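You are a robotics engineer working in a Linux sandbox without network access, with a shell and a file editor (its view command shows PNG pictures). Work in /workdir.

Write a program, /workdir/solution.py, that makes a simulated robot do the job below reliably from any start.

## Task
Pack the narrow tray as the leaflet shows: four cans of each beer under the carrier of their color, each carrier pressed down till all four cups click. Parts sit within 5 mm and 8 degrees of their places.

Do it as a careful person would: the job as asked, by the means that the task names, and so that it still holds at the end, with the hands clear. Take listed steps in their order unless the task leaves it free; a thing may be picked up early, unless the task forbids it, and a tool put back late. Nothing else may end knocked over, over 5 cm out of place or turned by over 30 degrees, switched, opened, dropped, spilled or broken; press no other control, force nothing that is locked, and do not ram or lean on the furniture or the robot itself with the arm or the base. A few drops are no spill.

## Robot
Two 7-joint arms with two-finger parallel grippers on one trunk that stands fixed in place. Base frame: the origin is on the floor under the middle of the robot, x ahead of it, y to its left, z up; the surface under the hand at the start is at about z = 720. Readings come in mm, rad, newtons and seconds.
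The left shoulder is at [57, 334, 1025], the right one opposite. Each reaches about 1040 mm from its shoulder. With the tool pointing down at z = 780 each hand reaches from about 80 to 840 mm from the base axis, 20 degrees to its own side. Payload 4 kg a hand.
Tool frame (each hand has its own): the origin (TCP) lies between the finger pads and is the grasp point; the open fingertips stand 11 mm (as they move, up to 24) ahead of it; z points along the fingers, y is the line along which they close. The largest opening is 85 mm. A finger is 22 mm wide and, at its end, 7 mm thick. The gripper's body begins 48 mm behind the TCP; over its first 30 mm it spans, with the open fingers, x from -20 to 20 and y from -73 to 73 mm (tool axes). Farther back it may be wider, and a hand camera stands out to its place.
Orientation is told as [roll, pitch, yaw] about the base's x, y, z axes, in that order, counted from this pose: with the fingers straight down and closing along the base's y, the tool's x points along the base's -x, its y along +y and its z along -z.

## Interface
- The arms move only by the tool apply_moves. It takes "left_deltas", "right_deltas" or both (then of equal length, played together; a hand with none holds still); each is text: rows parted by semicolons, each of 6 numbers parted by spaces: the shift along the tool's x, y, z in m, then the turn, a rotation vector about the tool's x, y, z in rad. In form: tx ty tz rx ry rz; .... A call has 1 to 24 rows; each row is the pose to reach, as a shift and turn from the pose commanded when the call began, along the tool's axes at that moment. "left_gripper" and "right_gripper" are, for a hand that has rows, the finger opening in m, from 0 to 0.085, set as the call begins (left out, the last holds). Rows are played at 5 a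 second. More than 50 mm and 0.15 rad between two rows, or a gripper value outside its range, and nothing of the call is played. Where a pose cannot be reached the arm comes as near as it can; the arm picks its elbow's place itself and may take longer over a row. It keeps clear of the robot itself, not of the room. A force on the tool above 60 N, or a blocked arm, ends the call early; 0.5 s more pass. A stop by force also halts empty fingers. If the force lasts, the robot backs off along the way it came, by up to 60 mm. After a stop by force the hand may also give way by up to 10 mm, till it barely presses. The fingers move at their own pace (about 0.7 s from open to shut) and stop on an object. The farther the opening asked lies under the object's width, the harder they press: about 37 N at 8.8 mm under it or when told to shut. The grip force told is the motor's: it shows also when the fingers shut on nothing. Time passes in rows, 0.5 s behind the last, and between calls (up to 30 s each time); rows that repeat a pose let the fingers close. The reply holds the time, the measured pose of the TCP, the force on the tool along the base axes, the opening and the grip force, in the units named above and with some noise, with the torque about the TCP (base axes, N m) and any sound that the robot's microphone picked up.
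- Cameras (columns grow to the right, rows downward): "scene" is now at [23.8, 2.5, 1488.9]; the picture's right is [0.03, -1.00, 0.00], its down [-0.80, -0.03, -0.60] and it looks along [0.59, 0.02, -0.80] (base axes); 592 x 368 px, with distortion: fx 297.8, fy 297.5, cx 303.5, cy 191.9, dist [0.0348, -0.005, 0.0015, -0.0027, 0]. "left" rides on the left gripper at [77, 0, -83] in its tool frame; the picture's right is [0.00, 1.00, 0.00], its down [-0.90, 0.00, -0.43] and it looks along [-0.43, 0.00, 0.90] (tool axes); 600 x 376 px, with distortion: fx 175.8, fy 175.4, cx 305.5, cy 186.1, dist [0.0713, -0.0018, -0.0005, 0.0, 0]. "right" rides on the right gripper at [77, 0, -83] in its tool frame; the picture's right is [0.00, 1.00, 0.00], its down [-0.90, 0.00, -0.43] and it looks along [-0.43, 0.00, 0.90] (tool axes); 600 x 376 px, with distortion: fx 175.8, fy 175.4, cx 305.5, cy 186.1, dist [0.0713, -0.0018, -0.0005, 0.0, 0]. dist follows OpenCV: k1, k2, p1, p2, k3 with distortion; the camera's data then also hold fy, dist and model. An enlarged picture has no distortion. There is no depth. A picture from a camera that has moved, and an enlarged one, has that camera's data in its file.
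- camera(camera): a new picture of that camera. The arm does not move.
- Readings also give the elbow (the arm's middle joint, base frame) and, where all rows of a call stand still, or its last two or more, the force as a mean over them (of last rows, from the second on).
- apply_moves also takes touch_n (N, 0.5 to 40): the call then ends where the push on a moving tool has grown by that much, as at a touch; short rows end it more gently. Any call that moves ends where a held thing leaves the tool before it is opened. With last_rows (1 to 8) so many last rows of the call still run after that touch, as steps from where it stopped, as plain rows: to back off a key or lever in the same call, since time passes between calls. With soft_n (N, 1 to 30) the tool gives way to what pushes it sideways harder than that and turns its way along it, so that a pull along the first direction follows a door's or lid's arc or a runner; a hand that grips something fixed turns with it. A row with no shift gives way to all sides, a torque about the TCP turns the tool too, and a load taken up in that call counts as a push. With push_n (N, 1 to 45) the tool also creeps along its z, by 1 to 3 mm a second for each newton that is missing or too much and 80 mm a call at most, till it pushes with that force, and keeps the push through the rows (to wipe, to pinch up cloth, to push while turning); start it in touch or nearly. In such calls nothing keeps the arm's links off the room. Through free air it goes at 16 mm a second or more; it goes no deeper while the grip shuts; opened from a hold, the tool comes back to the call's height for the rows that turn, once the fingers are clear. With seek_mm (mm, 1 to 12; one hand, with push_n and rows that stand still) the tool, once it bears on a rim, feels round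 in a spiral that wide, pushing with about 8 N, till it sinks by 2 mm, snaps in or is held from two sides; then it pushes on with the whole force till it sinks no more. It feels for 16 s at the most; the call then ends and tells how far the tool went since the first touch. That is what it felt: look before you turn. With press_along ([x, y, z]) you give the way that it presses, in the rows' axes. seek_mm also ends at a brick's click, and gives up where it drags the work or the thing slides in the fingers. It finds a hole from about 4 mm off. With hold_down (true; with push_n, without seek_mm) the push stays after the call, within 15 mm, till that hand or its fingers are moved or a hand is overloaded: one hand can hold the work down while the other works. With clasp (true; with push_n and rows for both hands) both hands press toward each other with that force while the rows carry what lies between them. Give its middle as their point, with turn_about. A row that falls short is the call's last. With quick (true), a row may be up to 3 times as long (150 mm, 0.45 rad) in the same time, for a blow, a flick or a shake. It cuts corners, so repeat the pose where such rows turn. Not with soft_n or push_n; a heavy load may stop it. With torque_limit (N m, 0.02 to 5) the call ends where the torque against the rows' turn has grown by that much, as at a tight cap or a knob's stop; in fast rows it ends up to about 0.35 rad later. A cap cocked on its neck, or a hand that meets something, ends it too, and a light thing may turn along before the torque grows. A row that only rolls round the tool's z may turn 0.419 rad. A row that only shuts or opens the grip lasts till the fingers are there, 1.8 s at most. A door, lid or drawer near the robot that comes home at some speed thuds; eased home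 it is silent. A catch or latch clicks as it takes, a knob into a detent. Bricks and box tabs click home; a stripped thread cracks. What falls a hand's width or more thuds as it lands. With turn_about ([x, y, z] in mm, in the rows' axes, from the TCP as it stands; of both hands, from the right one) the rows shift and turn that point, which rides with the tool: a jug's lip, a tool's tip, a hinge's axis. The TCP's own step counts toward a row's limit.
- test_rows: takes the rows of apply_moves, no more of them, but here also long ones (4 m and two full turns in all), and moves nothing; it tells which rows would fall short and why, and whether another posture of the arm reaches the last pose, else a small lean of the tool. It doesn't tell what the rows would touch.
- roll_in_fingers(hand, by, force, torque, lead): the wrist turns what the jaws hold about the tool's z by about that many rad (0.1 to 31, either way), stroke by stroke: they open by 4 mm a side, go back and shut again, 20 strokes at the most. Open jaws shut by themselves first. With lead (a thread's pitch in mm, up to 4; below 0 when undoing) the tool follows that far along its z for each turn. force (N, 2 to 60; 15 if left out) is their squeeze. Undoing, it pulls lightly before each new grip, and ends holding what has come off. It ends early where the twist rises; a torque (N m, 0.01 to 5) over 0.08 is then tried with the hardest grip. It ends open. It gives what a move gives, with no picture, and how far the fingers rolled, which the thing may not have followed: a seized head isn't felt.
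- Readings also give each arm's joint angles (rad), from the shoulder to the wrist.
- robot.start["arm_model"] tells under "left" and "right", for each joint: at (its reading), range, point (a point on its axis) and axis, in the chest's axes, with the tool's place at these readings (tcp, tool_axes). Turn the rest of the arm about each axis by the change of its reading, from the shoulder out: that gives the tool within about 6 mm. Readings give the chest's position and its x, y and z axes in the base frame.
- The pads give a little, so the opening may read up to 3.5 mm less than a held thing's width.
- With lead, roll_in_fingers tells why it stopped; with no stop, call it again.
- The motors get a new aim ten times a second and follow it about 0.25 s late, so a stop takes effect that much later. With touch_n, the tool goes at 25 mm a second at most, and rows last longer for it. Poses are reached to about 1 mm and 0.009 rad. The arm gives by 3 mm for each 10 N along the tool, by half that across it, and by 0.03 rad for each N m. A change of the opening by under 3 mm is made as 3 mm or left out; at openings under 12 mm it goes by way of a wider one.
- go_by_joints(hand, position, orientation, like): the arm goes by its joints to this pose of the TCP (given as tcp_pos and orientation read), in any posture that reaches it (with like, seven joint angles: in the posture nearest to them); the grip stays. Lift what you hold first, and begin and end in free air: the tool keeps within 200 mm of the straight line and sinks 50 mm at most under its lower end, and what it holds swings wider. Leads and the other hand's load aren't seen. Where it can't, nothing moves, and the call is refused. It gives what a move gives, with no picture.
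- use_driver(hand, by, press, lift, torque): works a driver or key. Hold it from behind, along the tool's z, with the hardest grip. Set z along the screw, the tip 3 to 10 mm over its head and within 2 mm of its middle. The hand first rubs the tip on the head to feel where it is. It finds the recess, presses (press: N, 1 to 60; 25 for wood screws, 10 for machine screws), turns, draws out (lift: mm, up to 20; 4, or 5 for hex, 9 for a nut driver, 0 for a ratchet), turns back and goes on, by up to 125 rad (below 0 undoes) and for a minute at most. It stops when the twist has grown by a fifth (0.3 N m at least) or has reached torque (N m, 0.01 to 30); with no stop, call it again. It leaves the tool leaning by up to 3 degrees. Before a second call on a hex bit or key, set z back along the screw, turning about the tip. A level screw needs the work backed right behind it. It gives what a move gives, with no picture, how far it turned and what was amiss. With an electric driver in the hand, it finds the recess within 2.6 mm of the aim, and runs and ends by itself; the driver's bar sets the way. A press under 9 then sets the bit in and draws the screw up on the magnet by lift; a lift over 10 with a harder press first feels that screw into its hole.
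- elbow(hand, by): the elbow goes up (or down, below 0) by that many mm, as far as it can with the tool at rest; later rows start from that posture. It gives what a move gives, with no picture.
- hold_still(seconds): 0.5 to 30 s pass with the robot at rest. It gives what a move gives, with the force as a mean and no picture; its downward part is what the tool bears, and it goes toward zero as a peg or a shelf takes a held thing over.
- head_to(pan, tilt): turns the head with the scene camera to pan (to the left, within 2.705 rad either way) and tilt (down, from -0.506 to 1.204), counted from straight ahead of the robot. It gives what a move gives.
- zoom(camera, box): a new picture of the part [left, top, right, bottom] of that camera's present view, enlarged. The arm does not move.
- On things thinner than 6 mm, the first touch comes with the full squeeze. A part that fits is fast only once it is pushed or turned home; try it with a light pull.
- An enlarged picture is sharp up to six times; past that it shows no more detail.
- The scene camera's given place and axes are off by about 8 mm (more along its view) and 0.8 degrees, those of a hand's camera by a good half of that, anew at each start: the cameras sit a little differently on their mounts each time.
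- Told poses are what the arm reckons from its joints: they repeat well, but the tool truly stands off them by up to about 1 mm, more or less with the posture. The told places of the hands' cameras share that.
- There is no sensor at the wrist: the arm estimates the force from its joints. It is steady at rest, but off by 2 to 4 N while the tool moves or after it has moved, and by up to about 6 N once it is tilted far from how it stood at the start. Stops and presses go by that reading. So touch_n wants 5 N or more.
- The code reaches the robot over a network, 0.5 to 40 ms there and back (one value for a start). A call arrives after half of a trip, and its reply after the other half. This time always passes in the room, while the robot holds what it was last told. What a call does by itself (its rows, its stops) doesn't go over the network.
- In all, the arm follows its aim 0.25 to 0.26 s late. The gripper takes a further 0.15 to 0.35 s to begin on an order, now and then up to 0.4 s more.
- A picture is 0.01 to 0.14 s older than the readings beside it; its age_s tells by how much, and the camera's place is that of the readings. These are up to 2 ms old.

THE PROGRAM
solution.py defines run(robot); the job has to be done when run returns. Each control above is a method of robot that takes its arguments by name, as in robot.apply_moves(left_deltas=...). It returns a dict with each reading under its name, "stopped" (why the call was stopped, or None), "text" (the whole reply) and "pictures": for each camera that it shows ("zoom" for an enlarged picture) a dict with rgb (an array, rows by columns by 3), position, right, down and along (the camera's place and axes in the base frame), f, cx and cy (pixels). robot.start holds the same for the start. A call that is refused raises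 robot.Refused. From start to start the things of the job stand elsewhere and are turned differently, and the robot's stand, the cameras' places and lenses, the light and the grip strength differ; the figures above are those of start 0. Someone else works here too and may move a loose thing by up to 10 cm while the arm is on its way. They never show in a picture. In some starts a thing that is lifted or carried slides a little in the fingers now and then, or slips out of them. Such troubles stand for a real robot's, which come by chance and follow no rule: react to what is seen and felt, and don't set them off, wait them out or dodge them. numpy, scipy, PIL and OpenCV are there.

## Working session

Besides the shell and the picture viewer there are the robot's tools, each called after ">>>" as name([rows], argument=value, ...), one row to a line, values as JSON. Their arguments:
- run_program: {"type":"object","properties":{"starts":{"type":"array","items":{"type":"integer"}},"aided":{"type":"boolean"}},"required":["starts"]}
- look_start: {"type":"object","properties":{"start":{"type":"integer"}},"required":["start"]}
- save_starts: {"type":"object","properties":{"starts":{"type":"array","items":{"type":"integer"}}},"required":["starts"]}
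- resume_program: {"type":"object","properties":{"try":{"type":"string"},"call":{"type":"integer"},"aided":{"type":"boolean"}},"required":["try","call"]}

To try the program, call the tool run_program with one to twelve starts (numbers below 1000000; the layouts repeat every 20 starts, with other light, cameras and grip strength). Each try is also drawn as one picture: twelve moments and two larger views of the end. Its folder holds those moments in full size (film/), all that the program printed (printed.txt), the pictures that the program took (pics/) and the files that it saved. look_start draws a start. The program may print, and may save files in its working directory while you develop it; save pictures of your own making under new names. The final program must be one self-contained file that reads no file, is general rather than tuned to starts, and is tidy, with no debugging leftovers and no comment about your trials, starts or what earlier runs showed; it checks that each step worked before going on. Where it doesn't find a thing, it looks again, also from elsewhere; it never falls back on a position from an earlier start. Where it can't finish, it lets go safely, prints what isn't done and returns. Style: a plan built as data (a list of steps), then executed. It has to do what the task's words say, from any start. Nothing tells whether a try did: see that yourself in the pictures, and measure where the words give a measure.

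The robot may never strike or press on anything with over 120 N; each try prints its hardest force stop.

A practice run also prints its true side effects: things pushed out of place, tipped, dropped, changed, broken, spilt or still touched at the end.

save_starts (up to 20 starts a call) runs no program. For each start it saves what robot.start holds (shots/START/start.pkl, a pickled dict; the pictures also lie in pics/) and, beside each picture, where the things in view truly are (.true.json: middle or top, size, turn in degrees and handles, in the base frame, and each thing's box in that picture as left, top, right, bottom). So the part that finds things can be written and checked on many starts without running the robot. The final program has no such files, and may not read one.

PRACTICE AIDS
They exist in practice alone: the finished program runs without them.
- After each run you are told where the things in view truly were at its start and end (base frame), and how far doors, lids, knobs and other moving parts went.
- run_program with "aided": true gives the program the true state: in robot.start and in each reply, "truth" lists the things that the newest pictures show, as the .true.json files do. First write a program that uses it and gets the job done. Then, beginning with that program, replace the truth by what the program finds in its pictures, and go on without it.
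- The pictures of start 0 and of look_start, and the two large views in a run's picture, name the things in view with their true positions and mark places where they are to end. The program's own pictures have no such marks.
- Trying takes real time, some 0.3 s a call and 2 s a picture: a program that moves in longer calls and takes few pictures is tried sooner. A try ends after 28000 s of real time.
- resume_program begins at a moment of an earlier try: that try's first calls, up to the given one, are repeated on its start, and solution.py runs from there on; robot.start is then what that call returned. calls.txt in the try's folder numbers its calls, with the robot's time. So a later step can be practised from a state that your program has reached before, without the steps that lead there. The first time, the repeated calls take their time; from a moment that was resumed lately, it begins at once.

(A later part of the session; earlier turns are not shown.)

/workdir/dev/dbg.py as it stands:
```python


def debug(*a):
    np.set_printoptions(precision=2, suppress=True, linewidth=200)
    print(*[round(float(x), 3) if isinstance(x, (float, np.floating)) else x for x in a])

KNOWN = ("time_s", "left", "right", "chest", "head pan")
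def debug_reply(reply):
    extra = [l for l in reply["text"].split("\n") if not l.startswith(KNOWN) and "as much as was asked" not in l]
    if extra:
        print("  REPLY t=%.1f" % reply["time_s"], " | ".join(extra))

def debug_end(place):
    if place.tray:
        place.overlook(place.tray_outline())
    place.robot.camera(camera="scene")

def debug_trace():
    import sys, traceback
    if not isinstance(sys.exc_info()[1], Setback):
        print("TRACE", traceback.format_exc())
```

```bash
cd /workdir/dev && for f in p8_cans.py p8_lying.py; do echo "#### $f"; cat -n $f | sed 's/^ *//' ; done
```

```text
#### p8_cans.py
1	
2	# ---------------------------------------------------------------- moving cans
3	
4	WIDE_OPEN, JUST_OPEN, CAN_GRIP = 85.0, 73.0, 54.0
5	DETOUR_COST, HIGH_COST = 8.0, 30.0
6	
7	
8	@dataclass
9	class Transfer:
10	    """A way to take a can along `path`, raised by `rise`, to where its lid is at `target`."""
11	    cost: float
12	    hand: Hand
13	    can: Lid
14	    target: np.ndarray
15	    pick: Pose
16	    drop: Pose
17	    path: np.ndarray
18	    rise: float
19	
20	    def poses(self, lengths, lid_on_tool):
21	        """The hand's poses after so many mm of the path; the wrist turns evenly on the way."""
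22	        hand, poses = self.hand, []
23	        ends = self.pick.yaw - hand.heading(self.can.centre), self.drop.yaw - hand.heading(self.target)
24	        turns = np.interp(lengths, (0, distances(self.path)[-1] + 1e-6), ends)
25	        for lid, turn in zip(lifted(along(self.path, lengths), self.can.centre[2] + self.rise), turns):
26	            pose = Pose(lid, hand.heading(lid) + turn, self.pick.tilt)
27	            poses.append(pose.shifted(*-pose.axes @ lid_on_tool))
28	        return poses
29	
30	    def sketch(self):
31	        return self.poses(np.linspace(0, distances(self.path)[-1], 8), (self.can.centre - self.pick.place) @ self.pick.axes)
32	
33	
34	@dataclass
35	class HeldCan:
36	    """`lid` and the upward `axis` are in the tool's axes; `slide` is how far it has slid in the fingers."""
37	    lid: np.ndarray
38	    axis: np.ndarray
39	    first_drop: float = 0.0
40	    slide: float = 0.0
41	
42	    @property
43	    def foot(self):
44	        return self.lid - (CAN_HEIGHT + self.slide) * self.axis
45	
46	
47	def cheapest(plans):
48	    return sorted(plans, key=lambda plan: plan.cost)
49	
50	
51	def least_cost(plans):
52	    return plans[0].cost if plans else 2 * HIGH_COST
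53	
54	
55	def charged(plans, cost):
56	    return [replace(plan, cost=plan.cost + cost) for plan in plans]
57	
58	
59	def best_pose(place, hand, lid, others, hold, opening, wanted_room, yaws):
60	    """The best way to have the fingers round the can under `lid`, as (cost, pose), or None. `hold`
61	    is the tool's tilt and how far the TCP lies below the lid and behind the can's axis."""
62	    tilt, depth, behind = hold
63	    outline, options = gripper_outline(opening), []
64	    others = [other for other in others if norm(other - lid) < 200]
65	    for yaw in yaws:
66	        pose = Pose(lid - lifted(behind * unit(yaw), depth), yaw, tilt)
67	        slack = min(hand.slack(pose), hand.slack(pose.shifted(z=LOW_RISE)))
68	        gap = place.gaps(pose.place + outline @ pose.axes.T, others).min() if slack > 0 else 0
69	        if gap > 2:
70	            options.append((max(0, 25 - slack) / 10 + 6 * max(0, 1 - gap / wanted_room)
71	                            + 0.3 * abs(yaw - hand.heading(lid) - 0.2 * hand.side), pose))
72	    return min(options, key=lambda option: option[0], default=None)
73	
74	
75	def roomiest_spot(place, target, others):
76	    """The spot near a target where a can goes down clear of other cans and of the tray's walls."""
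77	    if not place.in_tray(target):
78	        return target[:2]
79	    spots = target[:2] + trial_grid((5, 0.25), (5, 0.25))
80	    gaps = np.minimum(can_gaps(spots, others), -place.tray.outside(spots, TRAY_INSIDE - CAN_RADIUS))
81	    return spots[(np.minimum(gaps, 3.0) - 0.1 * norm(spots - target[:2])).argmax()]
82	
83	
84	def plan_transfers(place, can, target, others):
85	    """Each hand's best ways, one for each tilt, to take a can to the target past the other lids."""
86	    if can_gaps(target, others) < -3.5:
87	        return []
88	    spot, routes = roomiest_spot(place, target, others), Routes(place, can.centre, others)
89	    path, rise, toll = routes.path(spot), LOW_RISE, routes.cost(spot) / 500
90	    if path is None:
91	        path, rise, toll = np.array([can.centre[:2], spot]), HIGH_RISE, HIGH_COST
92	    yaws, plans = place.tray.yaw + np.radians(np.arange(-180, 181, 7.5)), []
93	    pick_room, drop_room = (finger_room(place, lid, others) for lid in (can.centre, target))
94	    for hand in place.hands:
95	        for tilt in np.radians([0, 8, 14, 20, 25]):
96	            options = []
97	            for depth, aside in ((18, 0), (18, 3), (18, -3), (15, 0), (15, 3), (12, 0), (12, 3)):
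98	                hold = tilt, depth, 7 * math.tan(tilt) + aside
99	                drop = best_pose(place, hand, target, others, hold, *drop_room, yaws)
100	                pick = drop and best_pose(place, hand, can.centre, others, hold, *pick_room, yaws)
101	                if pick:
102	                    cost = toll + pick[0] + drop[0] + 6 * tilt + (18 - depth) / 2 + abs(aside) / 3
103	                    options.append(Transfer(cost, hand, can, target, pick[1], drop[1], path, rise))
104	            plans += [plan for plan in cheapest(options)[:1] if min(map(hand.slack, plan.sketch())) > 0]
105	    return cheapest(plans)
106	
107	
108	def finger_room(place, lid, others):
109	    """How wide the fingers are opened round a can, and the gap that they should keep from others."""
110	    return (JUST_OPEN, 4.0) if place.in_tray(lid) or can_gaps(lid, others) < 20 else (WIDE_OPEN, 10.0)
111	
112	
113	def spare_spots(place, others):
114	    """Places for a lid where a can may stand on the bare table with room all round."""
115	    low, high = place.bounds()
116	    spots = level_grid(low + 15, high - 15, 15.0, place.lid_level).reshape(-1, 3)
117	    return spots[(can_gaps(spots, others) > 30) & (place.leaflet_gaps(spots) > 30)
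118	                 & (place.tray.outside(spots, TRAY_INSIDE) > CAN_RADIUS + 25)
119	                 & (place.rack.outside(spots, RACK_SIZE) > CAN_RADIUS + 15)]
120	
121	
122	def spread(spots, costs, count, spacing=60.0):
123	    """The cheapest few spots that lie well apart."""
124	    chosen = []
125	    for spot in spots[np.argsort(costs)][:np.isfinite(costs).sum()]:
126	        if len(chosen) < count and all(norm(spot - other) > spacing for other in chosen):
127	            chosen.append(spot)
128	    return chosen
129	
130	
131	def plan_aside(place, can, keep_free, more_lids=()):
132	    """Ways to stand a can on a spare spot close by that is well clear of some points."""
133	    others = [*place.lids(without=can), *more_lids]
134	    spots, routes = spare_spots(place, others), Routes(place, can.centre, others)
135	    spots = spots[(can_gaps(spots, keep_free) > LEAST_GAP + 12) & (norm(spots - can.centre) > 15)]
136	    return cheapest(plan for spot in spread(spots, np.array([routes.cost(spot) for spot in spots]), 3)
137	                    for plan in plan_transfers(place, can, spot, others))
138	
139	
140	def plan_clearings(place, can, target, movable):
141	    """Ways to stand another can aside so that this one has a low way to the target."""
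142	    plans = []
143	    for blocker in movable:
144	        others = [lid for lid in place.lids(without=can) if lid is not blocker.centre]
145	        near = blocker is not can and min(norm(blocker.centre - can.centre), norm(blocker.centre - target)) < 250
146	        onward = plan_transfers(place, can, target, others) if near else []
147	        if least_cost(onward) < HIGH_COST:
148	            way = along(onward[0].path, np.linspace(0, distances(onward[0].path)[-1], 60))
149	            plans += charged(plan_aside(place, blocker, way), onward[0].cost + DETOUR_COST)
150	    return plans
151	
152	
153	def plan_relays(place, can, target):
154	    """Ways to stand a can nearer to the target, to take it on from there with another hand or tilt."""
155	    others, plans = place.lids(without=can), []
156	    spots = spare_spots(place, others)
157	    spots = spots[norm(spots - target) < norm(can.centre - target) - 40]
158	    for weight in (0.0, 1.0):
159	        for spot in spread(spots, norm(spots - target) + weight * norm(spots - can.centre), 4):
160	            onward = plan_transfers(place, replace(can, centre=spot), target, others)
161	            plans += charged(plan_transfers(place, can, spot, others), least_cost(onward) + DETOUR_COST)
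162	    return plans
163	
164	
165	def plan_column(place, cans, targets, movable):
166	    """Ways to put one of the cans at one of a column's targets; each is also charged with the best
167	    way that it leaves for the other can and target."""
168	    options = []
169	    for can in cans:
170	        for target in targets:
171	            later = 0
172	            if len(cans) > 1 and len(targets) > 1:
173	                second, last = cans[can is cans[0]], targets[target is targets[0]]
174	                others = [lid for lid in place.lids(without=can) if lid is not second.centre] + [target]
175	                later = least_cost(plan_transfers(place, second, last, others))
176	            options.append((can, target, later, plan_transfers(place, can, target, place.lids(without=can))))
177	    plans = [plan for _, _, later, ways in options for plan in charged(ways, later)]
178	    if min(least_cost(ways) for *_, ways in options) > 2 * DETOUR_COST:
179	        for can, target, later, _ in options:
180	            plans += charged(plan_clearings(place, can, target, movable) + plan_relays(place, can, target), later)
181	    return cheapest(plans)
182	
183	
184	def first_in_reach(plans):
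185	    for plan in plans:
186	        if plan.hand.reaches(plan.pick.shifted(z=75), plan.pick, *plan.sketch(), plan.drop):
187	            debug("plan", plan.hand.name, plan.can.colour, plan.can.centre[:2], plan.target[:2], "cost %.1f yaws %.0f %.0f tilt %.0f rise %.0f" % (plan.cost, math.degrees(plan.pick.yaw), math.degrees(plan.drop.yaw), math.degrees(plan.pick.tilt), plan.rise), plan.can.centre - plan.pick.place, "t", plan.hand.reply["time_s"])
188	            return plan
189	        debug("not in reach", plan.hand.name, np.degrees([plan.pick.yaw, plan.drop.yaw, plan.pick.tilt]))
190	    raise Setback("no way is found to move the can")
191	
192	
193	def seen_drop(hand):
194	    """How far the held can's lid is seen below where it was taken to be."""
195	    expected = hand.to_base(hand.load.lid)
196	    drop = lid_drop(hand.look(around([expected, expected - 12 * UP], 42)), expected)
197	    if drop is None:
198	        raise Setback("the can isn't seen in the fingers")
199	    return drop
200	
201	
202	def expect_known(place, seen):
203	    if any(min(norm(lid.centre - np.array(place.lids()))) > 10 for lid in seen):
204	        debug("unexpected", [l.centre for l in seen])
205	        raise Setback("the cans don't stand as they did")
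206	
207	
208	def pick_can(place, plan):
209	    """Closes the fingers on a can, having seen that it and its neighbours still stand as surveyed."""
210	    hand, known = plan.hand, plan.can.centre
211	    hand.move(plan.pick.shifted(z=75), opening=finger_room(place, known, place.lids(without=plan.can))[0])
212	    seen = find_lids(hand.look(around(known, 100)), known[:2] - 130, known[:2] + 130, known[2], 0.6)
213	    expect_known(place, [lid for lid in seen if lid.share > 0.8])
214	    lid = next((lid.centre for lid in seen if norm(lid.centre - known) < 8), None)
215	    if lid is None:
216	        raise Setback("the can isn't where it was")
217	    pose = plan.pick.shifted(*(lid - known))
218	    hand.move(pose.shifted(z=40))
219	    if hand.feel(pose, 8.0):
220	        raise Setback("the fingers met something on the way down to the can")
221	    hand.centre(pose.axes.T @ (lid - pose.place), lid, within=0.8)
222	    between_pads = np.array([1.0, 0.0, 1.0])
223	    hand.take(HeldCan(hand.to_tool(lid) * between_pads, hand.measured()[1][2] * between_pads), CAN_GRIP, 2 * CAN_RADIUS)
224	    hand.load.first_drop = seen_drop(hand)
225	    debug(" picked", lid - known, hand.load.first_drop, hand.reading("grip_width"), hand.reading("grasp_force"))
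226	    if abs(hand.load.first_drop) > 3:
227	        raise Setback("the can doesn't sit well in the fingers")
228	
229	
230	def carry_can(place, plan):
231	    """Lifts the held can and takes it along its path: slowly, so that it lands on its foot if it slips."""
232	    hand, others = plan.hand, place.lids(without=plan.can)
233	    beside = around(lifted(plan.path, place.lid_level), 110).reshape(-1, 3)
234	    expect_known(place, find_lids(place.overlook(beside), beside.min(0)[:2], beside.max(0)[:2], place.lid_level))
235	    lengths, total = [0.0], distances(plan.path)[-1]
236	    while lengths[-1] < total:
237	        gap = can_gaps(along(plan.path, lengths[-1] + np.arange(0, 30, 5)), others).min()
238	        lengths.append(min(total, lengths[-1] + (25.0 if plan.rise == HIGH_RISE else np.clip(gap, 7, 13))))
239	    poses = plan.poses(lengths, hand.load.lid)
240	    poses = [pose.shifted(*-hand.bias * length / max(total, 1)) for pose, length in zip(poses, lengths)]
241	    hand.carry(poses[1:], 26.0)
242	    hand.load.slide = seen_drop(hand) - hand.load.first_drop
243	
244	
245	def lower_can(hand, z, force=8.0, step=10.0):
246	    """Lowers the held can's foot to a height; tells whether it touched something before."""
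247	    return hand.feel(hand.aim.shifted(z=z - hand.to_base(hand.load.foot)[2]), force, step)
248	
249	
250	def descend(hand, spot, levels, floor):
251	    """Lowers the held can over a spot, level by level, until it hangs just above the floor."""
252	    for level in [*levels, floor + 4]:
253	        hand.centre(hand.load.foot, spot)
254	        if level < hand.to_base(hand.load.foot)[2] - 2 and lower_can(hand, level):
255	            height = hand.to_base(hand.load.foot)[2] - floor
256	            hand.load.slide = seen_drop(hand) - hand.load.first_drop
257	            debug(" touched at", height, "slide", hand.load.slide, hand.reading("contact_force"))
258	            if hand.to_base(hand.load.foot)[2] > floor + 3:
259	                raise Setback("the can met something on the way down")
260	            hand.move(hand.aim.shifted(z=4))
261	            return
262	
263	
264	def set_can_down(place, plan):
265	    """Stands the held can at its target, lets go and draws the fingers up."""
266	    hand, tray, others = plan.hand, place.tray, place.lids(without=plan.can)
267	    floor = plan.target[2] - CAN_HEIGHT
268	    if place.in_tray(plan.target):
269	        seen, share = fit_tray(place.overlook(place.tray_outline()), tray, others + [hand.to_base(hand.load.lid)],
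270	                               place.in_tray_axes(place.packed(without=plan.can)))
271	        debug(" over slot", seen.to_base(tray.to_own(plan.target)) - plan.target[:2], share, "slide", hand.load.slide)
272	        if share < 0.5 or norm(seen.to_base(tray.to_own(plan.target)) - plan.target[:2]) > 2.5:
273	            raise Setback("the tray doesn't lie as it did")
274	    descend(hand, plan.path[-1] - hand.bias, [place.lid_level + 2, tray.centre[2] + 6], floor)
275	    hand.centre(hand.load.foot, plan.target[:2] - hand.bias)
276	    touched = lower_can(hand, floor - 7, 6.0, 1.5)
277	    debug(" set", touched, hand.to_base(hand.load.foot) - plan.target + CAN_HEIGHT * UP, hand.bias, hand.reading("contact_force"))
278	    if not touched:
279	        raise Setback("the can didn't reach the floor")
280	    hand.load = None
281	    hand.grip(finger_room(place, plan.target, others)[0])
282	    hand.move(hand.aim.shifted(z=60), step=12.0)
283	
284	
285	def move_can(place, plans):
286	    """Carries out the first plan that is in reach, and learns from where the can then stands."""
287	    plan = first_in_reach(plans)
288	    pick_can(place, plan)
289	    carry_can(place, plan)
290	    set_can_down(place, plan)
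291	    plan.can.centre = plan.target
292	    place.survey()
293	    miss = min((lid[:2] - plan.target[:2] for lid in place.lids()), key=norm)
294	    if norm(miss) < 4 and place.in_tray(plan.target):
295	        plan.hand.bias = np.clip(plan.hand.bias + 0.5 * miss, -2, 2)
296	
297	
298	def column_is_packed(place, column):
299	    return all(place.seated(column, row) for row in (0, 1))
300	
301	
302	def pack_column(place, column):
303	    """Makes one move toward having two cans of the right beer in a column of the tray."""
304	    settled = [place.seated(earlier, row) for earlier in range(column + 1) for row in (0, 1)]
305	    movable = [can for can in place.cans if not any(can is other for other in settled)]
306	    targets = [place.slot(column, row) for row in (0, 1) if not place.seated(column, row)]
307	    cans = sorted((can for can in movable if can.colour == place.beers[column // 2]),
308	                  key=lambda can: (not place.in_tray(can.centre), -can.centre[1]))
309	    if not cans:
310	        raise Setback(f"no {place.beers[column // 2]} can is seen standing")
311	    move_can(place, plan_column(place, cans[:1 if place.in_tray(cans[0].centre) else len(targets)], targets, movable))
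#### p8_lying.py
1	
2	
3	# ---------------------------------------------------------------- standing a fallen can up
4	
5	GENTLE_GRIP, NECK_HOLD = 62.5, 30.0
6	ROLL_STROKE, ROLL_PUSH = 22.0, 12.0
7	
8	
9	def sight_fallen_can(place, view, known):
10	    guesses = guess_fallen_cans(view, known.centre[:2] - 150, known.centre[:2] + 150, place.table, place.shows_bare)
11	    return best_fit(fit_fallen_can(view, guess, place.table, place.lids()) for guess in (*guesses, known))
12	
13	
14	def find_fallen_can(place):
15	    """Looks the table over, from the head and then from the hands, for a can that doesn't stand."""
16	    for overview in itertools.chain([place.overlook(around(place.tray.centre, 600))], place.side_views()):
17	        for guess in guess_fallen_cans(overview, TABLE_LOW, TABLE_HIGH, place.table, place.shows_bare):
18	            debug(" fallen guess", overview.place, guess.centre, guess.axes[:, 2], guess.share)
19	            for view in place.hand_views(around(guess.centre, 160), 350.0):
20	                can = sight_fallen_can(place, view, guess)
21	                if can:
22	                    return can
23	    raise Setback("a can is missing")
24	
25	
26	def raising_arc(can, leans, slide):
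27	    """Where a point near a fallen can's lid goes as the can is raised through these leans on the edge of
28	    its foot, which is dragged along by `slide` at first."""
29	    arm = CAN_HEIGHT / 2 - NECK_HOLD
30	    hold = [0, arm] - CAN_PROFILE[:3]
31	    heights = (np.outer(np.cos(leans), hold[:, 1]) - np.outer(np.sin(leans), hold[:, 0])).max(1)
32	    ahead = np.sin(leans) * hold[0, 1] + np.cos(leans) * hold[0, 0] + slide * np.minimum(2 - 2 * leans / leans[0], 1)
33	    return can.to_base(arm * UP) + lifted(np.outer(ahead - ahead[0], unit(bearing(can.axes[:, 2]))), heights - heights[0])
34	
35	
36	def free_gap(place, points):
37	    return min(place.gaps(points, place.lids()).min(), place.low_gaps(points).min())
38	
39	
40	def plan_raisings(place, can):
41	    """Ways to raise a fallen can, as (cost, hand, opening, poses). The wrist turns with the can as far as
42	    it may; the rest the can pivots between the fingers at first, while its weight makes it do so."""
43	    options, way, leans = [], bearing(can.axes[:, 2]), np.linspace(can.lean, 0, 10)
44	    for slide in (50, 25, 0) if can.lean > 1.2 else (0, 20):
45	        arc = raising_arc(can, leans, slide)
46	        if free_gap(place, lifted(arc[-1:], place.table + 20)) < CAN_RADIUS + 1 or can.lean > 1.7:
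47	            continue
48	        for hand, facing, opening in itertools.product(place.hands, (1, -1), (WIDE_OPEN, JUST_OPEN)):
49	            yaw, outline = hand.own_yaw(way + math.pi * (facing < 0)), gripper_outline(opening)
50	            for swing, last in itertools.product(np.radians([90, 75, 60, 45, 32]), np.radians([55, 45, 32, 18])):
51	                poses = [Pose(point, yaw, facing * (last - min(lean, swing))) for point, lean in zip(arc, leans)]
52	                slack = min(map(hand.slack, [place.above(poses[0]), *poses])) if swing - last < 0.8 else 0
53	                gap = min(free_gap(place, pose.place + outline @ pose.axes.T) for pose in poses) if slack > 0 else 0
54	                if gap > 1.5:
55	                    cost = max(0, can.lean - swing) + 0.5 * abs(last - 0.75) + 0.2 * (opening < WIDE_OPEN)
56	                    options.append((cost + max(0, 10 - gap) / 15 + max(0, 30 - slack) / 40, hand, opening, poses))
57	    return sorted(options, key=lambda option: option[0])
58	
59	
60	def raise_can(place, hand, opening, poses):
61	    standing = len(place.cans)
62	    hand.move(place.above(poses[0]), poses[0].shifted(z=55), opening=opening)
63	    if hand.feel(poses[0], 8.0, 5.0):
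64	        raise Setback("the fingers met something on the way down to the fallen can")
65	    try:
66	        hand.grip(GENTLE_GRIP)
67	        if not hand.holds(2 * CAN_RADIUS):
68	            raise Setback("the fingers didn't close on the fallen can")
69	        hand.glide(hand.rows(poses[1:], 10.0, 0.09))
70	        touched = hand.feel(hand.aim.shifted(z=-12), 6.0, 1.5)
71	        debug(" raised", touched, hand.aim.place - poses[-1].place, hand.reading("grip_width"), hand.reading("grasp_force"))
72	    finally:
73	        hand.grip(opening)
74	    hand.move(place.above(hand.aim), step=12.0)
75	    place.survey()
76	    if len(place.cans) <= standing:
77	        raise Setback("the fallen can didn't stay standing")
78	
79	
80	def roll_can(place, can, way):
81	    """Rolls a lying can sideways by one stroke of the shut fingertips over its top."""
82	    stations = can.to_base(np.outer([0, -40, 35], UP)) + CAN_RADIUS * UP
83	    start = max(stations, key=lambda station: min(50, can_gaps(station, place.lids()))) - way * ROLL_STROKE / 2
84	
85	    def poses_for(yaw, tilt):
86	        touch = tip_pose(start, 0, yaw, tilt)
87	        return [touch, touch.shifted(*2 * ROLL_STROKE * way), place.above(touch)]
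88	
89	    hand, (touch, _, above) = easiest_way(place, poses_for, 0.0)
90	    debug("roll", hand.name, way, np.degrees(touch.angles))
91	    hand.move(above, touch.shifted(z=25), opening=0.0)
92	    if not hand.feel(touch.shifted(z=-10), 7.0, 2.5) or hand.aim.place[2] > touch.place[2] + 8:
93	        raise Setback("the fingertips didn't meet the fallen can's top")
94	    debug(" touched", hand.aim.place - touch.place)
95	    rows = [hand.aim] * 3 + hand.rows([hand.aim.shifted(*2 * ROLL_STROKE * way)], 2.5, 0.1)
96	    hand.play(rows, push_n=ROLL_PUSH, press_along=(-UP @ hand.aim.axes).tolist())
97	    hand.aim = hand.measured_pose()
98	    debug(" rolled", hand.aim.place - touch.place, hand.reading("contact_force"))
99	    hand.move(hand.aim.shifted(z=20), step=5.0)
100	    hand.move(place.above(hand.aim))
101	    rolled = sight_fallen_can(place, hand.look(around(can.centre, 160)), can)
102	    place.survey()
103	    if rolled and (rolled.centre - can.centre) @ way < 5:
104	        raise Setback("the fallen can didn't roll")
105	
106	
107	def way_to_roll(place, can):
108	    """The side to which a few strokes would roll a lying can to where it can be raised, or None."""
109	    across = np.cross(can.axes[:, 2], UP)
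110	    ways = [across, -across] if abs(can.axes[2, 2]) < 0.1 else []
111	    for strokes in (1, 2, 3, 4):
112	        body = can.to_base(np.outer(np.linspace(-45, 45, 7), UP))
113	        ways = [way for way in ways if free_gap(place, body + strokes * ROLL_STROKE * way) > CAN_RADIUS - 4]
114	        for way in ways:
115	            if plan_raisings(place, can.nudged(strokes * ROLL_STROKE * way)):
116	                return way
117	    return None
118	
119	
120	def stand_can_up(place):
121	    """Makes one move toward standing up a can that has fallen: raises it, rolls it to where there is
122	    room for that, or takes the nearest standing can out of the way."""
123	    can = find_fallen_can(place)
124	    for _, hand, opening, poses in plan_raisings(place, can)[:25]:
125	        if hand.reaches(place.above(poses[0]), *poses[::3]):
126	            debug("raise", hand.name, opening, np.degrees(poses[0].angles), np.degrees(poses[-1].angles), poses[-1].place)
127	            return raise_can(place, hand, opening, poses)
128	    way = way_to_roll(place, can)
129	    if way is not None:
130	        return roll_can(place, can, way)
131	    body = lifted(can.to_base(np.outer([-45, 0, 45], UP)), place.lid_level)
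132	    nearest = min(place.cans, key=lambda other: norm(other.centre - body[-1]))
133	    move_can(place, plan_aside(place, nearest, around(body, 50).reshape(-1, 3), list(body)))
```

```bash
cd /workdir/dev && for f in p9_carriers.py p9_plan.py dbg.py; do echo "#### $f"; cat -n $f | sed 's/^ *//' ; done
```

```text
#### p9_carriers.py
1	
2	# ---------------------------------------------------------------- putting the carriers on
3	
4	RING_OPEN, RING_GRIP = 54.0, 24.0
5	CARRIER_CLEARANCE = RING_HEIGHT + SKIRT_DEPTH + 12
6	PRESSES = (28.0, 1.6), (40.0, 1.6), (40.0, 3.2)    # force and mm a row; a faster push ends harder
7	
8	
9	def tip_pose(point, opening, yaw, tilt, ground=UP):
10	    """The pose with the fingertips' middle over a point and their lowest edge in the plane through it
11	    that has the normal `ground`."""
12	    pose = Pose(point, yaw, tilt)
13	    across = np.abs(ground @ pose.axes[:, :2]) @ [11, opening / 2 + 7]
14	    return pose.shifted(*ground * across - pose.axes[:, 2] * fingertip(opening))
15	
16	
17	def ring_pose(carrier, yaw, tilt):
18	    """The pose in which the fingers hold a carrier's ring, tilted so far from the ring's axis."""
19	    normal = carrier.axes[:, 2]
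20	    slope = math.atan2(-normal[:2] @ unit(yaw), normal[2])
21	    return tip_pose(carrier.centre + 1.5 * normal, 2 * RING_RADIUS, yaw, tilt + slope, normal)
22	
23	
24	def easiest_way(place, poses_for, opening, ground=UP):
25	    """The hand, and the poses that `poses_for(yaw, tilt)` gives, that lie best in reach and clear of
26	    the cans, the fingers closing along a plane with the normal `ground`."""
27	    outline, options = gripper_outline(opening), []
28	    for hand, yaw, tilt in itertools.product(place.hands, np.radians(np.arange(-150, 151, 7.5)), np.radians([0, 8, 15, 22])):
29	        poses = poses_for(yaw, tilt)
30	        slack = min(map(hand.slack, poses))
31	        gap = min(place.gaps(pose.place + outline @ pose.axes.T, place.lids()).min() for pose in poses[:2]) if slack > 0 else 0
32	        if gap > 2:
33	            askew = max(0, abs(ground @ poses[0].axes[:, 1]) - 0.03)
34	            options.append((max(0, 50 - slack) / 10 + 10 * tilt + 0.5 * abs(yaw) + max(0, 20 - gap) / 5 + 60 * askew, hand, poses))
35	    for _, hand, poses in sorted(options, key=lambda option: option[0])[:12]:
36	        if hand.reaches(*poses):
37	            return hand, poses
38	    raise Setback("the carrier is out of reach")
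39	
40	
41	def carrier_seat(place, group):
42	    """Where a carrier fits best on its four cans."""
43	    slots = [place.slot(2 * group + column, row) for column, row in ((0, 0), (0, 1), (1, 1), (1, 0))]
44	    lids = [min(place.lids(), key=lambda lid: norm(lid - slot)) for slot in slots]
45	    frame = fitted_frame(CORNERS, lids, lids[0][2] + CUP_OVER_LID)
46	    return level_solid(frame.centre, frame.yaw)
47	
48	
49	def turn_onto(seat, carrier):
50	    return wrapped(seat.yaw - carrier.yaw, math.pi / 2)
51	
52	
53	def carrier_of(place, group):
54	    return next((carrier for carrier in place.carriers if carrier.colour == place.beers[group]), None)
55	
56	
57	def carrier_is_laid(place, group):
58	    carrier, seat = carrier_of(place, group), carrier_seat(place, group)
59	    return place.clicks(group) > 0 or bool(carrier) and carrier.lean < 0.05 and abs(turn_onto(seat, carrier)) < 0.05 \
60	        and norm(place.head.at_height(carrier.centre, seat.centre[2]) - seat.centre) < 3.8
61	
62	
63	def sight_carrier(place, hand, known):
64	    """The carrier as the hand's camera sees it from close by."""
65	    view = hand.look(around(known.centre, 90))
66	    guesses = [known.nudged(shift * (view.place - known.centre)) for shift in (0, 0.06, -0.06)]
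67	    carrier = best_fit(fit_carrier(view, guess, place.lids(), 7.0) for guess in guesses)
68	    if not carrier:
69	        raise Setback("the carrier isn't where it was")
70	    debug(" sighted", carrier.centre - known.centre, math.degrees(carrier.yaw - known.yaw), math.degrees(carrier.lean), carrier.share)
71	    return carrier
72	
73	
74	def in_tool_axes(hand, carrier):
75	    return Solid(hand.to_tool(carrier.centre), hand.measured()[1].T @ carrier.axes)
76	
77	
78	def sight_held_carrier(hand):
79	    """How the carrier sits in the fingers now; it may have turned or slid there."""
80	    axes = hand.measured()[1]
81	    known = Solid(hand.to_base(hand.load.centre), axes @ hand.load.axes)
82	    changes = sorted(trial_grid((0.36, 0.18), (0.3, 0.15), (4, 4)), key=lambda change: norm(change * [1, 1, 0.02]))
83	    guesses = [known.nudged(slide * axes[:, 2], turn * UP + pitch * axes[:, 1]) for turn, pitch, slide in changes]
84	    view = hand.look(around(known.centre, 90))
85	    carrier = best_fit(fit_carrier(view, guess, (), 5.0) for guess in guesses)
86	    if not carrier:
87	        raise Setback("the carrier isn't seen in the fingers")
88	    debug(" held", carrier.centre - known.centre, math.degrees(carrier.yaw - known.yaw), np.degrees(carrier.axes[:2, 2]), carrier.share)
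89	    hand.load = in_tool_axes(hand, carrier)
90	    return carrier
91	
92	
93	def pick_carrier(place, group):
94	    """Takes a carrier by its ring; gives the hand and the poses that bring it over its cans. They cross
95	    the pack's edge by the shortest way, since a carrier that slips there would tumble."""
96	    known, seat = carrier_of(place, group), carrier_seat(place, group)
97	    if not known:
98	        raise Setback(f"the {place.beers[group]} carrier isn't seen")
99	    crossing = np.clip(place.tray.to_own(known.centre), -2 * PITCH, 2 * PITCH) * (0, 1)
100	
101	    def poses_for(yaw, tilt):
102	        pick, drop = ring_pose(known, yaw, tilt), ring_pose(seat, yaw + turn_onto(seat, known), tilt)
103	        top = max(drop.place[2] + CARRIER_CLEARANCE, pick.place[2] + 20) + 65 * math.sin(known.lean)
104	        over = drop.at(top)
105	        return [pick.shifted(*80 * known.axes[:, 2]), pick, pick.at(top),
106	                over.shifted(*place.tray.to_base(crossing) - seat.centre[:2]), over, drop]
107	
108	    hand, (hover, pick, _, *onward, drop) = easiest_way(place, poses_for, RING_OPEN, known.axes[:, 2])
109	    debug("lay", hand.name, place.beers[group], known.centre, seat.centre, np.degrees([pick.yaw, drop.yaw, pick.tilt]), "t", hand.reply["time_s"])
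110	    hand.move(hover.at(max(hover.place[2], place.lid_level + 90)), hover, opening=RING_OPEN)
111	    carrier = sight_carrier(place, hand, known)
112	    pick = ring_pose(carrier, pick.yaw, drop.tilt)
113	    hand.move(pick.shifted(*22 * carrier.axes[:, 2]))
114	    if hand.feel(pick, 8.0, 4.0) and hand.aim.place[2] > pick.place[2] + 4:
115	        raise Setback("the fingers met something on the way down to the ring")
116	    hand.take(in_tool_axes(hand, carrier), RING_GRIP, 2 * RING_RADIUS)
117	    return hand, onward
118	
119	
120	def square_carrier(hand, seat):
121	    """Holds the carrier level and square, a little above its seat."""
122	    for _ in range(3):
123	        carrier = sight_held_carrier(hand)
124	        normal, turn = carrier.axes[:, 2], turn_onto(seat, carrier)
125	        pitch = math.atan2(normal[:2] @ unit(hand.aim.yaw), normal[2])
126	        pose = Pose(seat.centre + lifted(-hand.bias, 16.0), hand.aim.yaw + turn, hand.aim.tilt + pitch)
127	        pose = pose.shifted(*-pose.axes @ hand.load.centre)
128	        hand.move(pose.at(hand.aim.place[2]), pose, step=12.0)
129	        if math.hypot(turn, pitch) < 0.03:
130	            break
131	    hand.centre(hand.load.centre, seat.centre[:2] - hand.bias)
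132	
133	
134	def lay_carrier(place, group):
135	    """Lays a carrier on its four cans; where it catches on their rims, it is squared anew."""
136	    (hand, way), seat = pick_carrier(place, group), carrier_seat(place, group)
137	    hand.carry(way, 48.0)
138	    for tries_left in (2, 1, 0):
139	        square_carrier(hand, seat)
140	        touched = hand.feel(hand.aim.shifted(z=-24), 7.0, 2.0)
141	        height = hand.to_base(hand.load.centre)[2] - seat.centre[2]
142	        debug(" laid", touched, hand.to_base(hand.load.centre) - seat.centre, hand.bias)
143	        if touched and (height < 5 or not tries_left):
144	            break
145	        hand.move(hand.aim.shifted(z=22 - height))
146	    else:
147	        raise Setback("the carrier didn't meet the cans")
148	    hand.load = None
149	    hand.grip(RING_OPEN)
150	    hand.move(hand.aim.shifted(z=40), step=15.0)
151	    place.survey()
152	    if not carrier_is_laid(place, group):
153	        raise Setback(f"the {place.beers[group]} carrier doesn't lie square on its cans")
154	
155	
156	def carrier_is_pressed(place, group):
157	    return place.clicks(group) >= 4
158	
159	
160	def press_carrier(place, group):
161	    """Presses on each cup with the shut fingers, harder if need be, and counts the clicks."""
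162	    seat = carrier_seat(place, group)
163	    cups = seat.to_base(lifted(CORNERS, 0.0))
164	    hand, poses = easiest_way(place, lambda yaw, tilt: [tip_pose(cup + 25 * UP, 0, yaw, tilt) for cup in cups], 0.0)
165	    debug("press", hand.name, place.beers[group], np.degrees([poses[0].yaw, poses[0].tilt]), "t", hand.reply["time_s"])
166	    hand.move(poses[0].shifted(z=50), opening=0.0)
167	    for (force, step), above in itertools.product(PRESSES, poses):
168	        if force > PRESSES[0][0] and carrier_is_pressed(place, group):
169	            break
170	        cup = above.shifted(z=-25)
171	        hand.move(above, cup.shifted(z=14))
172	        if not hand.feel(cup.shifted(z=-6), 6.0, 2.5) or hand.aim.place[2] > cup.place[2] + 4:
173	            debug("  cup height", hand.aim.place[2] - cup.place[2])
174	            raise Setback("a cup doesn't lie on its can")
175	        first = hand.reading("tcp_pos") - cup.place
176	        hand.feel(hand.aim.shifted(z=-38), force, step)
177	        debug("  cup", force, first, hand.reading("tcp_pos") - cup.place, place.clicks(group))
178	        hand.move(above)
179	    hand.move(hand.aim.shifted(z=40))
180	    place.survey()
181	    if not carrier_is_pressed(place, group):
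182	        raise Setback(f"only {place.clicks(group)} cups of the {place.beers[group]} carrier have clicked")
#### p9_plan.py
1	
2	# ---------------------------------------------------------------- the plan
3	
4	MOST_TRIES, MOST_MOVES = 6, 90
5	
6	
7	@dataclass
8	class Step:
9	    what: str
10	    act: Callable
11	    done: Callable
12	    details: tuple = ()
13	
14	
15	def hands_are_free(place):
16	    return not any(hand.load for hand in place.hands)
17	
18	
19	def free_hands(place):
20	    """Puts back what a hand still holds after a setback, and opens the fingers."""
21	    for hand in place.hands:
22	        if hand.load:
23	            width, opening = (2 * CAN_RADIUS, JUST_OPEN) if isinstance(hand.load, HeldCan) else (2 * RING_RADIUS, RING_OPEN)
24	            if hand.holds(width):
25	                hand.put_back()
26	            hand.load = None
27	            hand.grip(opening)
28	
29	
30	def hand_is_clear(place, hand):
31	    return not hand.load and place.is_parked(hand)
32	
33	
34	def clear_hand(place, hand):
35	    """Parks a hand; what it still holds is first let down where it is."""
36	    if hand.load:
37	        hand.load = None
38	        hand.feel(hand.aim.at(place.table + RACK_CUP_HEIGHT), 6.0)
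39	        hand.grip(JUST_OPEN)
40	    place.park(hand)
41	
42	
43	def build_plan():
44	    plan = [Step("put down what the hands hold", free_hands, hands_are_free),
45	            Step("learn how the cameras sit", Workplace.calibrate, lambda place: place.calibrated),
46	            Step("look the table over", Workplace.survey, lambda place: place.surveyed),
47	            Step("read the leaflet", Workplace.read_leaflet, lambda place: place.beers),
48	            Step("have all twelve cans standing", stand_can_up, lambda place: len(place.cans) >= 12)]
49	    plan += [Step(f"stand two cans of their beer in column {column + 1} of the tray",
50	                  pack_column, column_is_packed, (column,)) for column in range(6)]
51	    for group, name in enumerate(("left", "middle", "right")):
52	        plan += [Step(f"lay its carrier on the {name} four cans", lay_carrier, carrier_is_laid, (group,)),
53	                 Step(f"press the {name} carrier till its four cups click", press_carrier, carrier_is_pressed, (group,))]
54	    return plan
55	
56	
57	def attempt(place, step):
58	    """Acts on a step once; tells whether that went without a setback."""
59	    try:
60	        step.act(place, *step.details)
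61	    except (Setback, place.robot.Refused, ValueError, LookupError) as trouble:
62	        print(f"Setback while trying to {step.what}: {trouble}")
63	        debug_trace()
64	        place.surveyed = False
65	        return False
66	    return True
67	
68	
69	def execute(place, plan):
70	    """Keeps doing the first step that isn't done; gives the steps that are left if it has to give up."""
71	    setbacks = [0] * len(plan)
72	    for move in itertools.count():
73	        index = next((i for i, step in enumerate(plan) if not step.done(place, *step.details)), len(plan))
74	        if index == len(plan) or setbacks[index] == MOST_TRIES or move == MOST_MOVES:
75	            return plan[index:]
76	        setbacks[index] += not attempt(place, plan[index])
77	
78	
79	def run(robot):
80	    place = Workplace(robot)
81	    left_over = execute(place, build_plan())
82	    for hand in place.hands:
83	        left_over += execute(place, [Step(f"get the {hand.name} hand clear", clear_hand, hand_is_clear, (hand,))])
84	    for step in left_over:
85	        print(f"Not done: {step.what}")
86	    if not left_over:
87	        print("The tray is packed and all twelve cups have clicked.")
88	    debug_end(place)
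#### dbg.py
1	
2	
3	def debug(*a):
4	    np.set_printoptions(precision=2, suppress=True, linewidth=200)
5	    print(*[round(float(x), 3) if isinstance(x, (float, np.floating)) else x for x in a])
6	
7	KNOWN = ("time_s", "left", "right", "chest", "head pan")
8	def debug_reply(reply):
9	    extra = [l for l in reply["text"].split("\n") if not l.startswith(KNOWN) and "as much as was asked" not in l]
10	    if extra:
11	        print("  REPLY t=%.1f" % reply["time_s"], " | ".join(extra))
12	
13	def debug_end(place):
14	    if place.tray:
15	        place.overlook(place.tray_outline())
16	    place.robot.camera(camera="scene")
17	
18	def debug_trace():
19	    import sys, traceback
20	    if not isinstance(sys.exc_info()[1], Setback):
21	        print("TRACE", traceback.format_exc())
```

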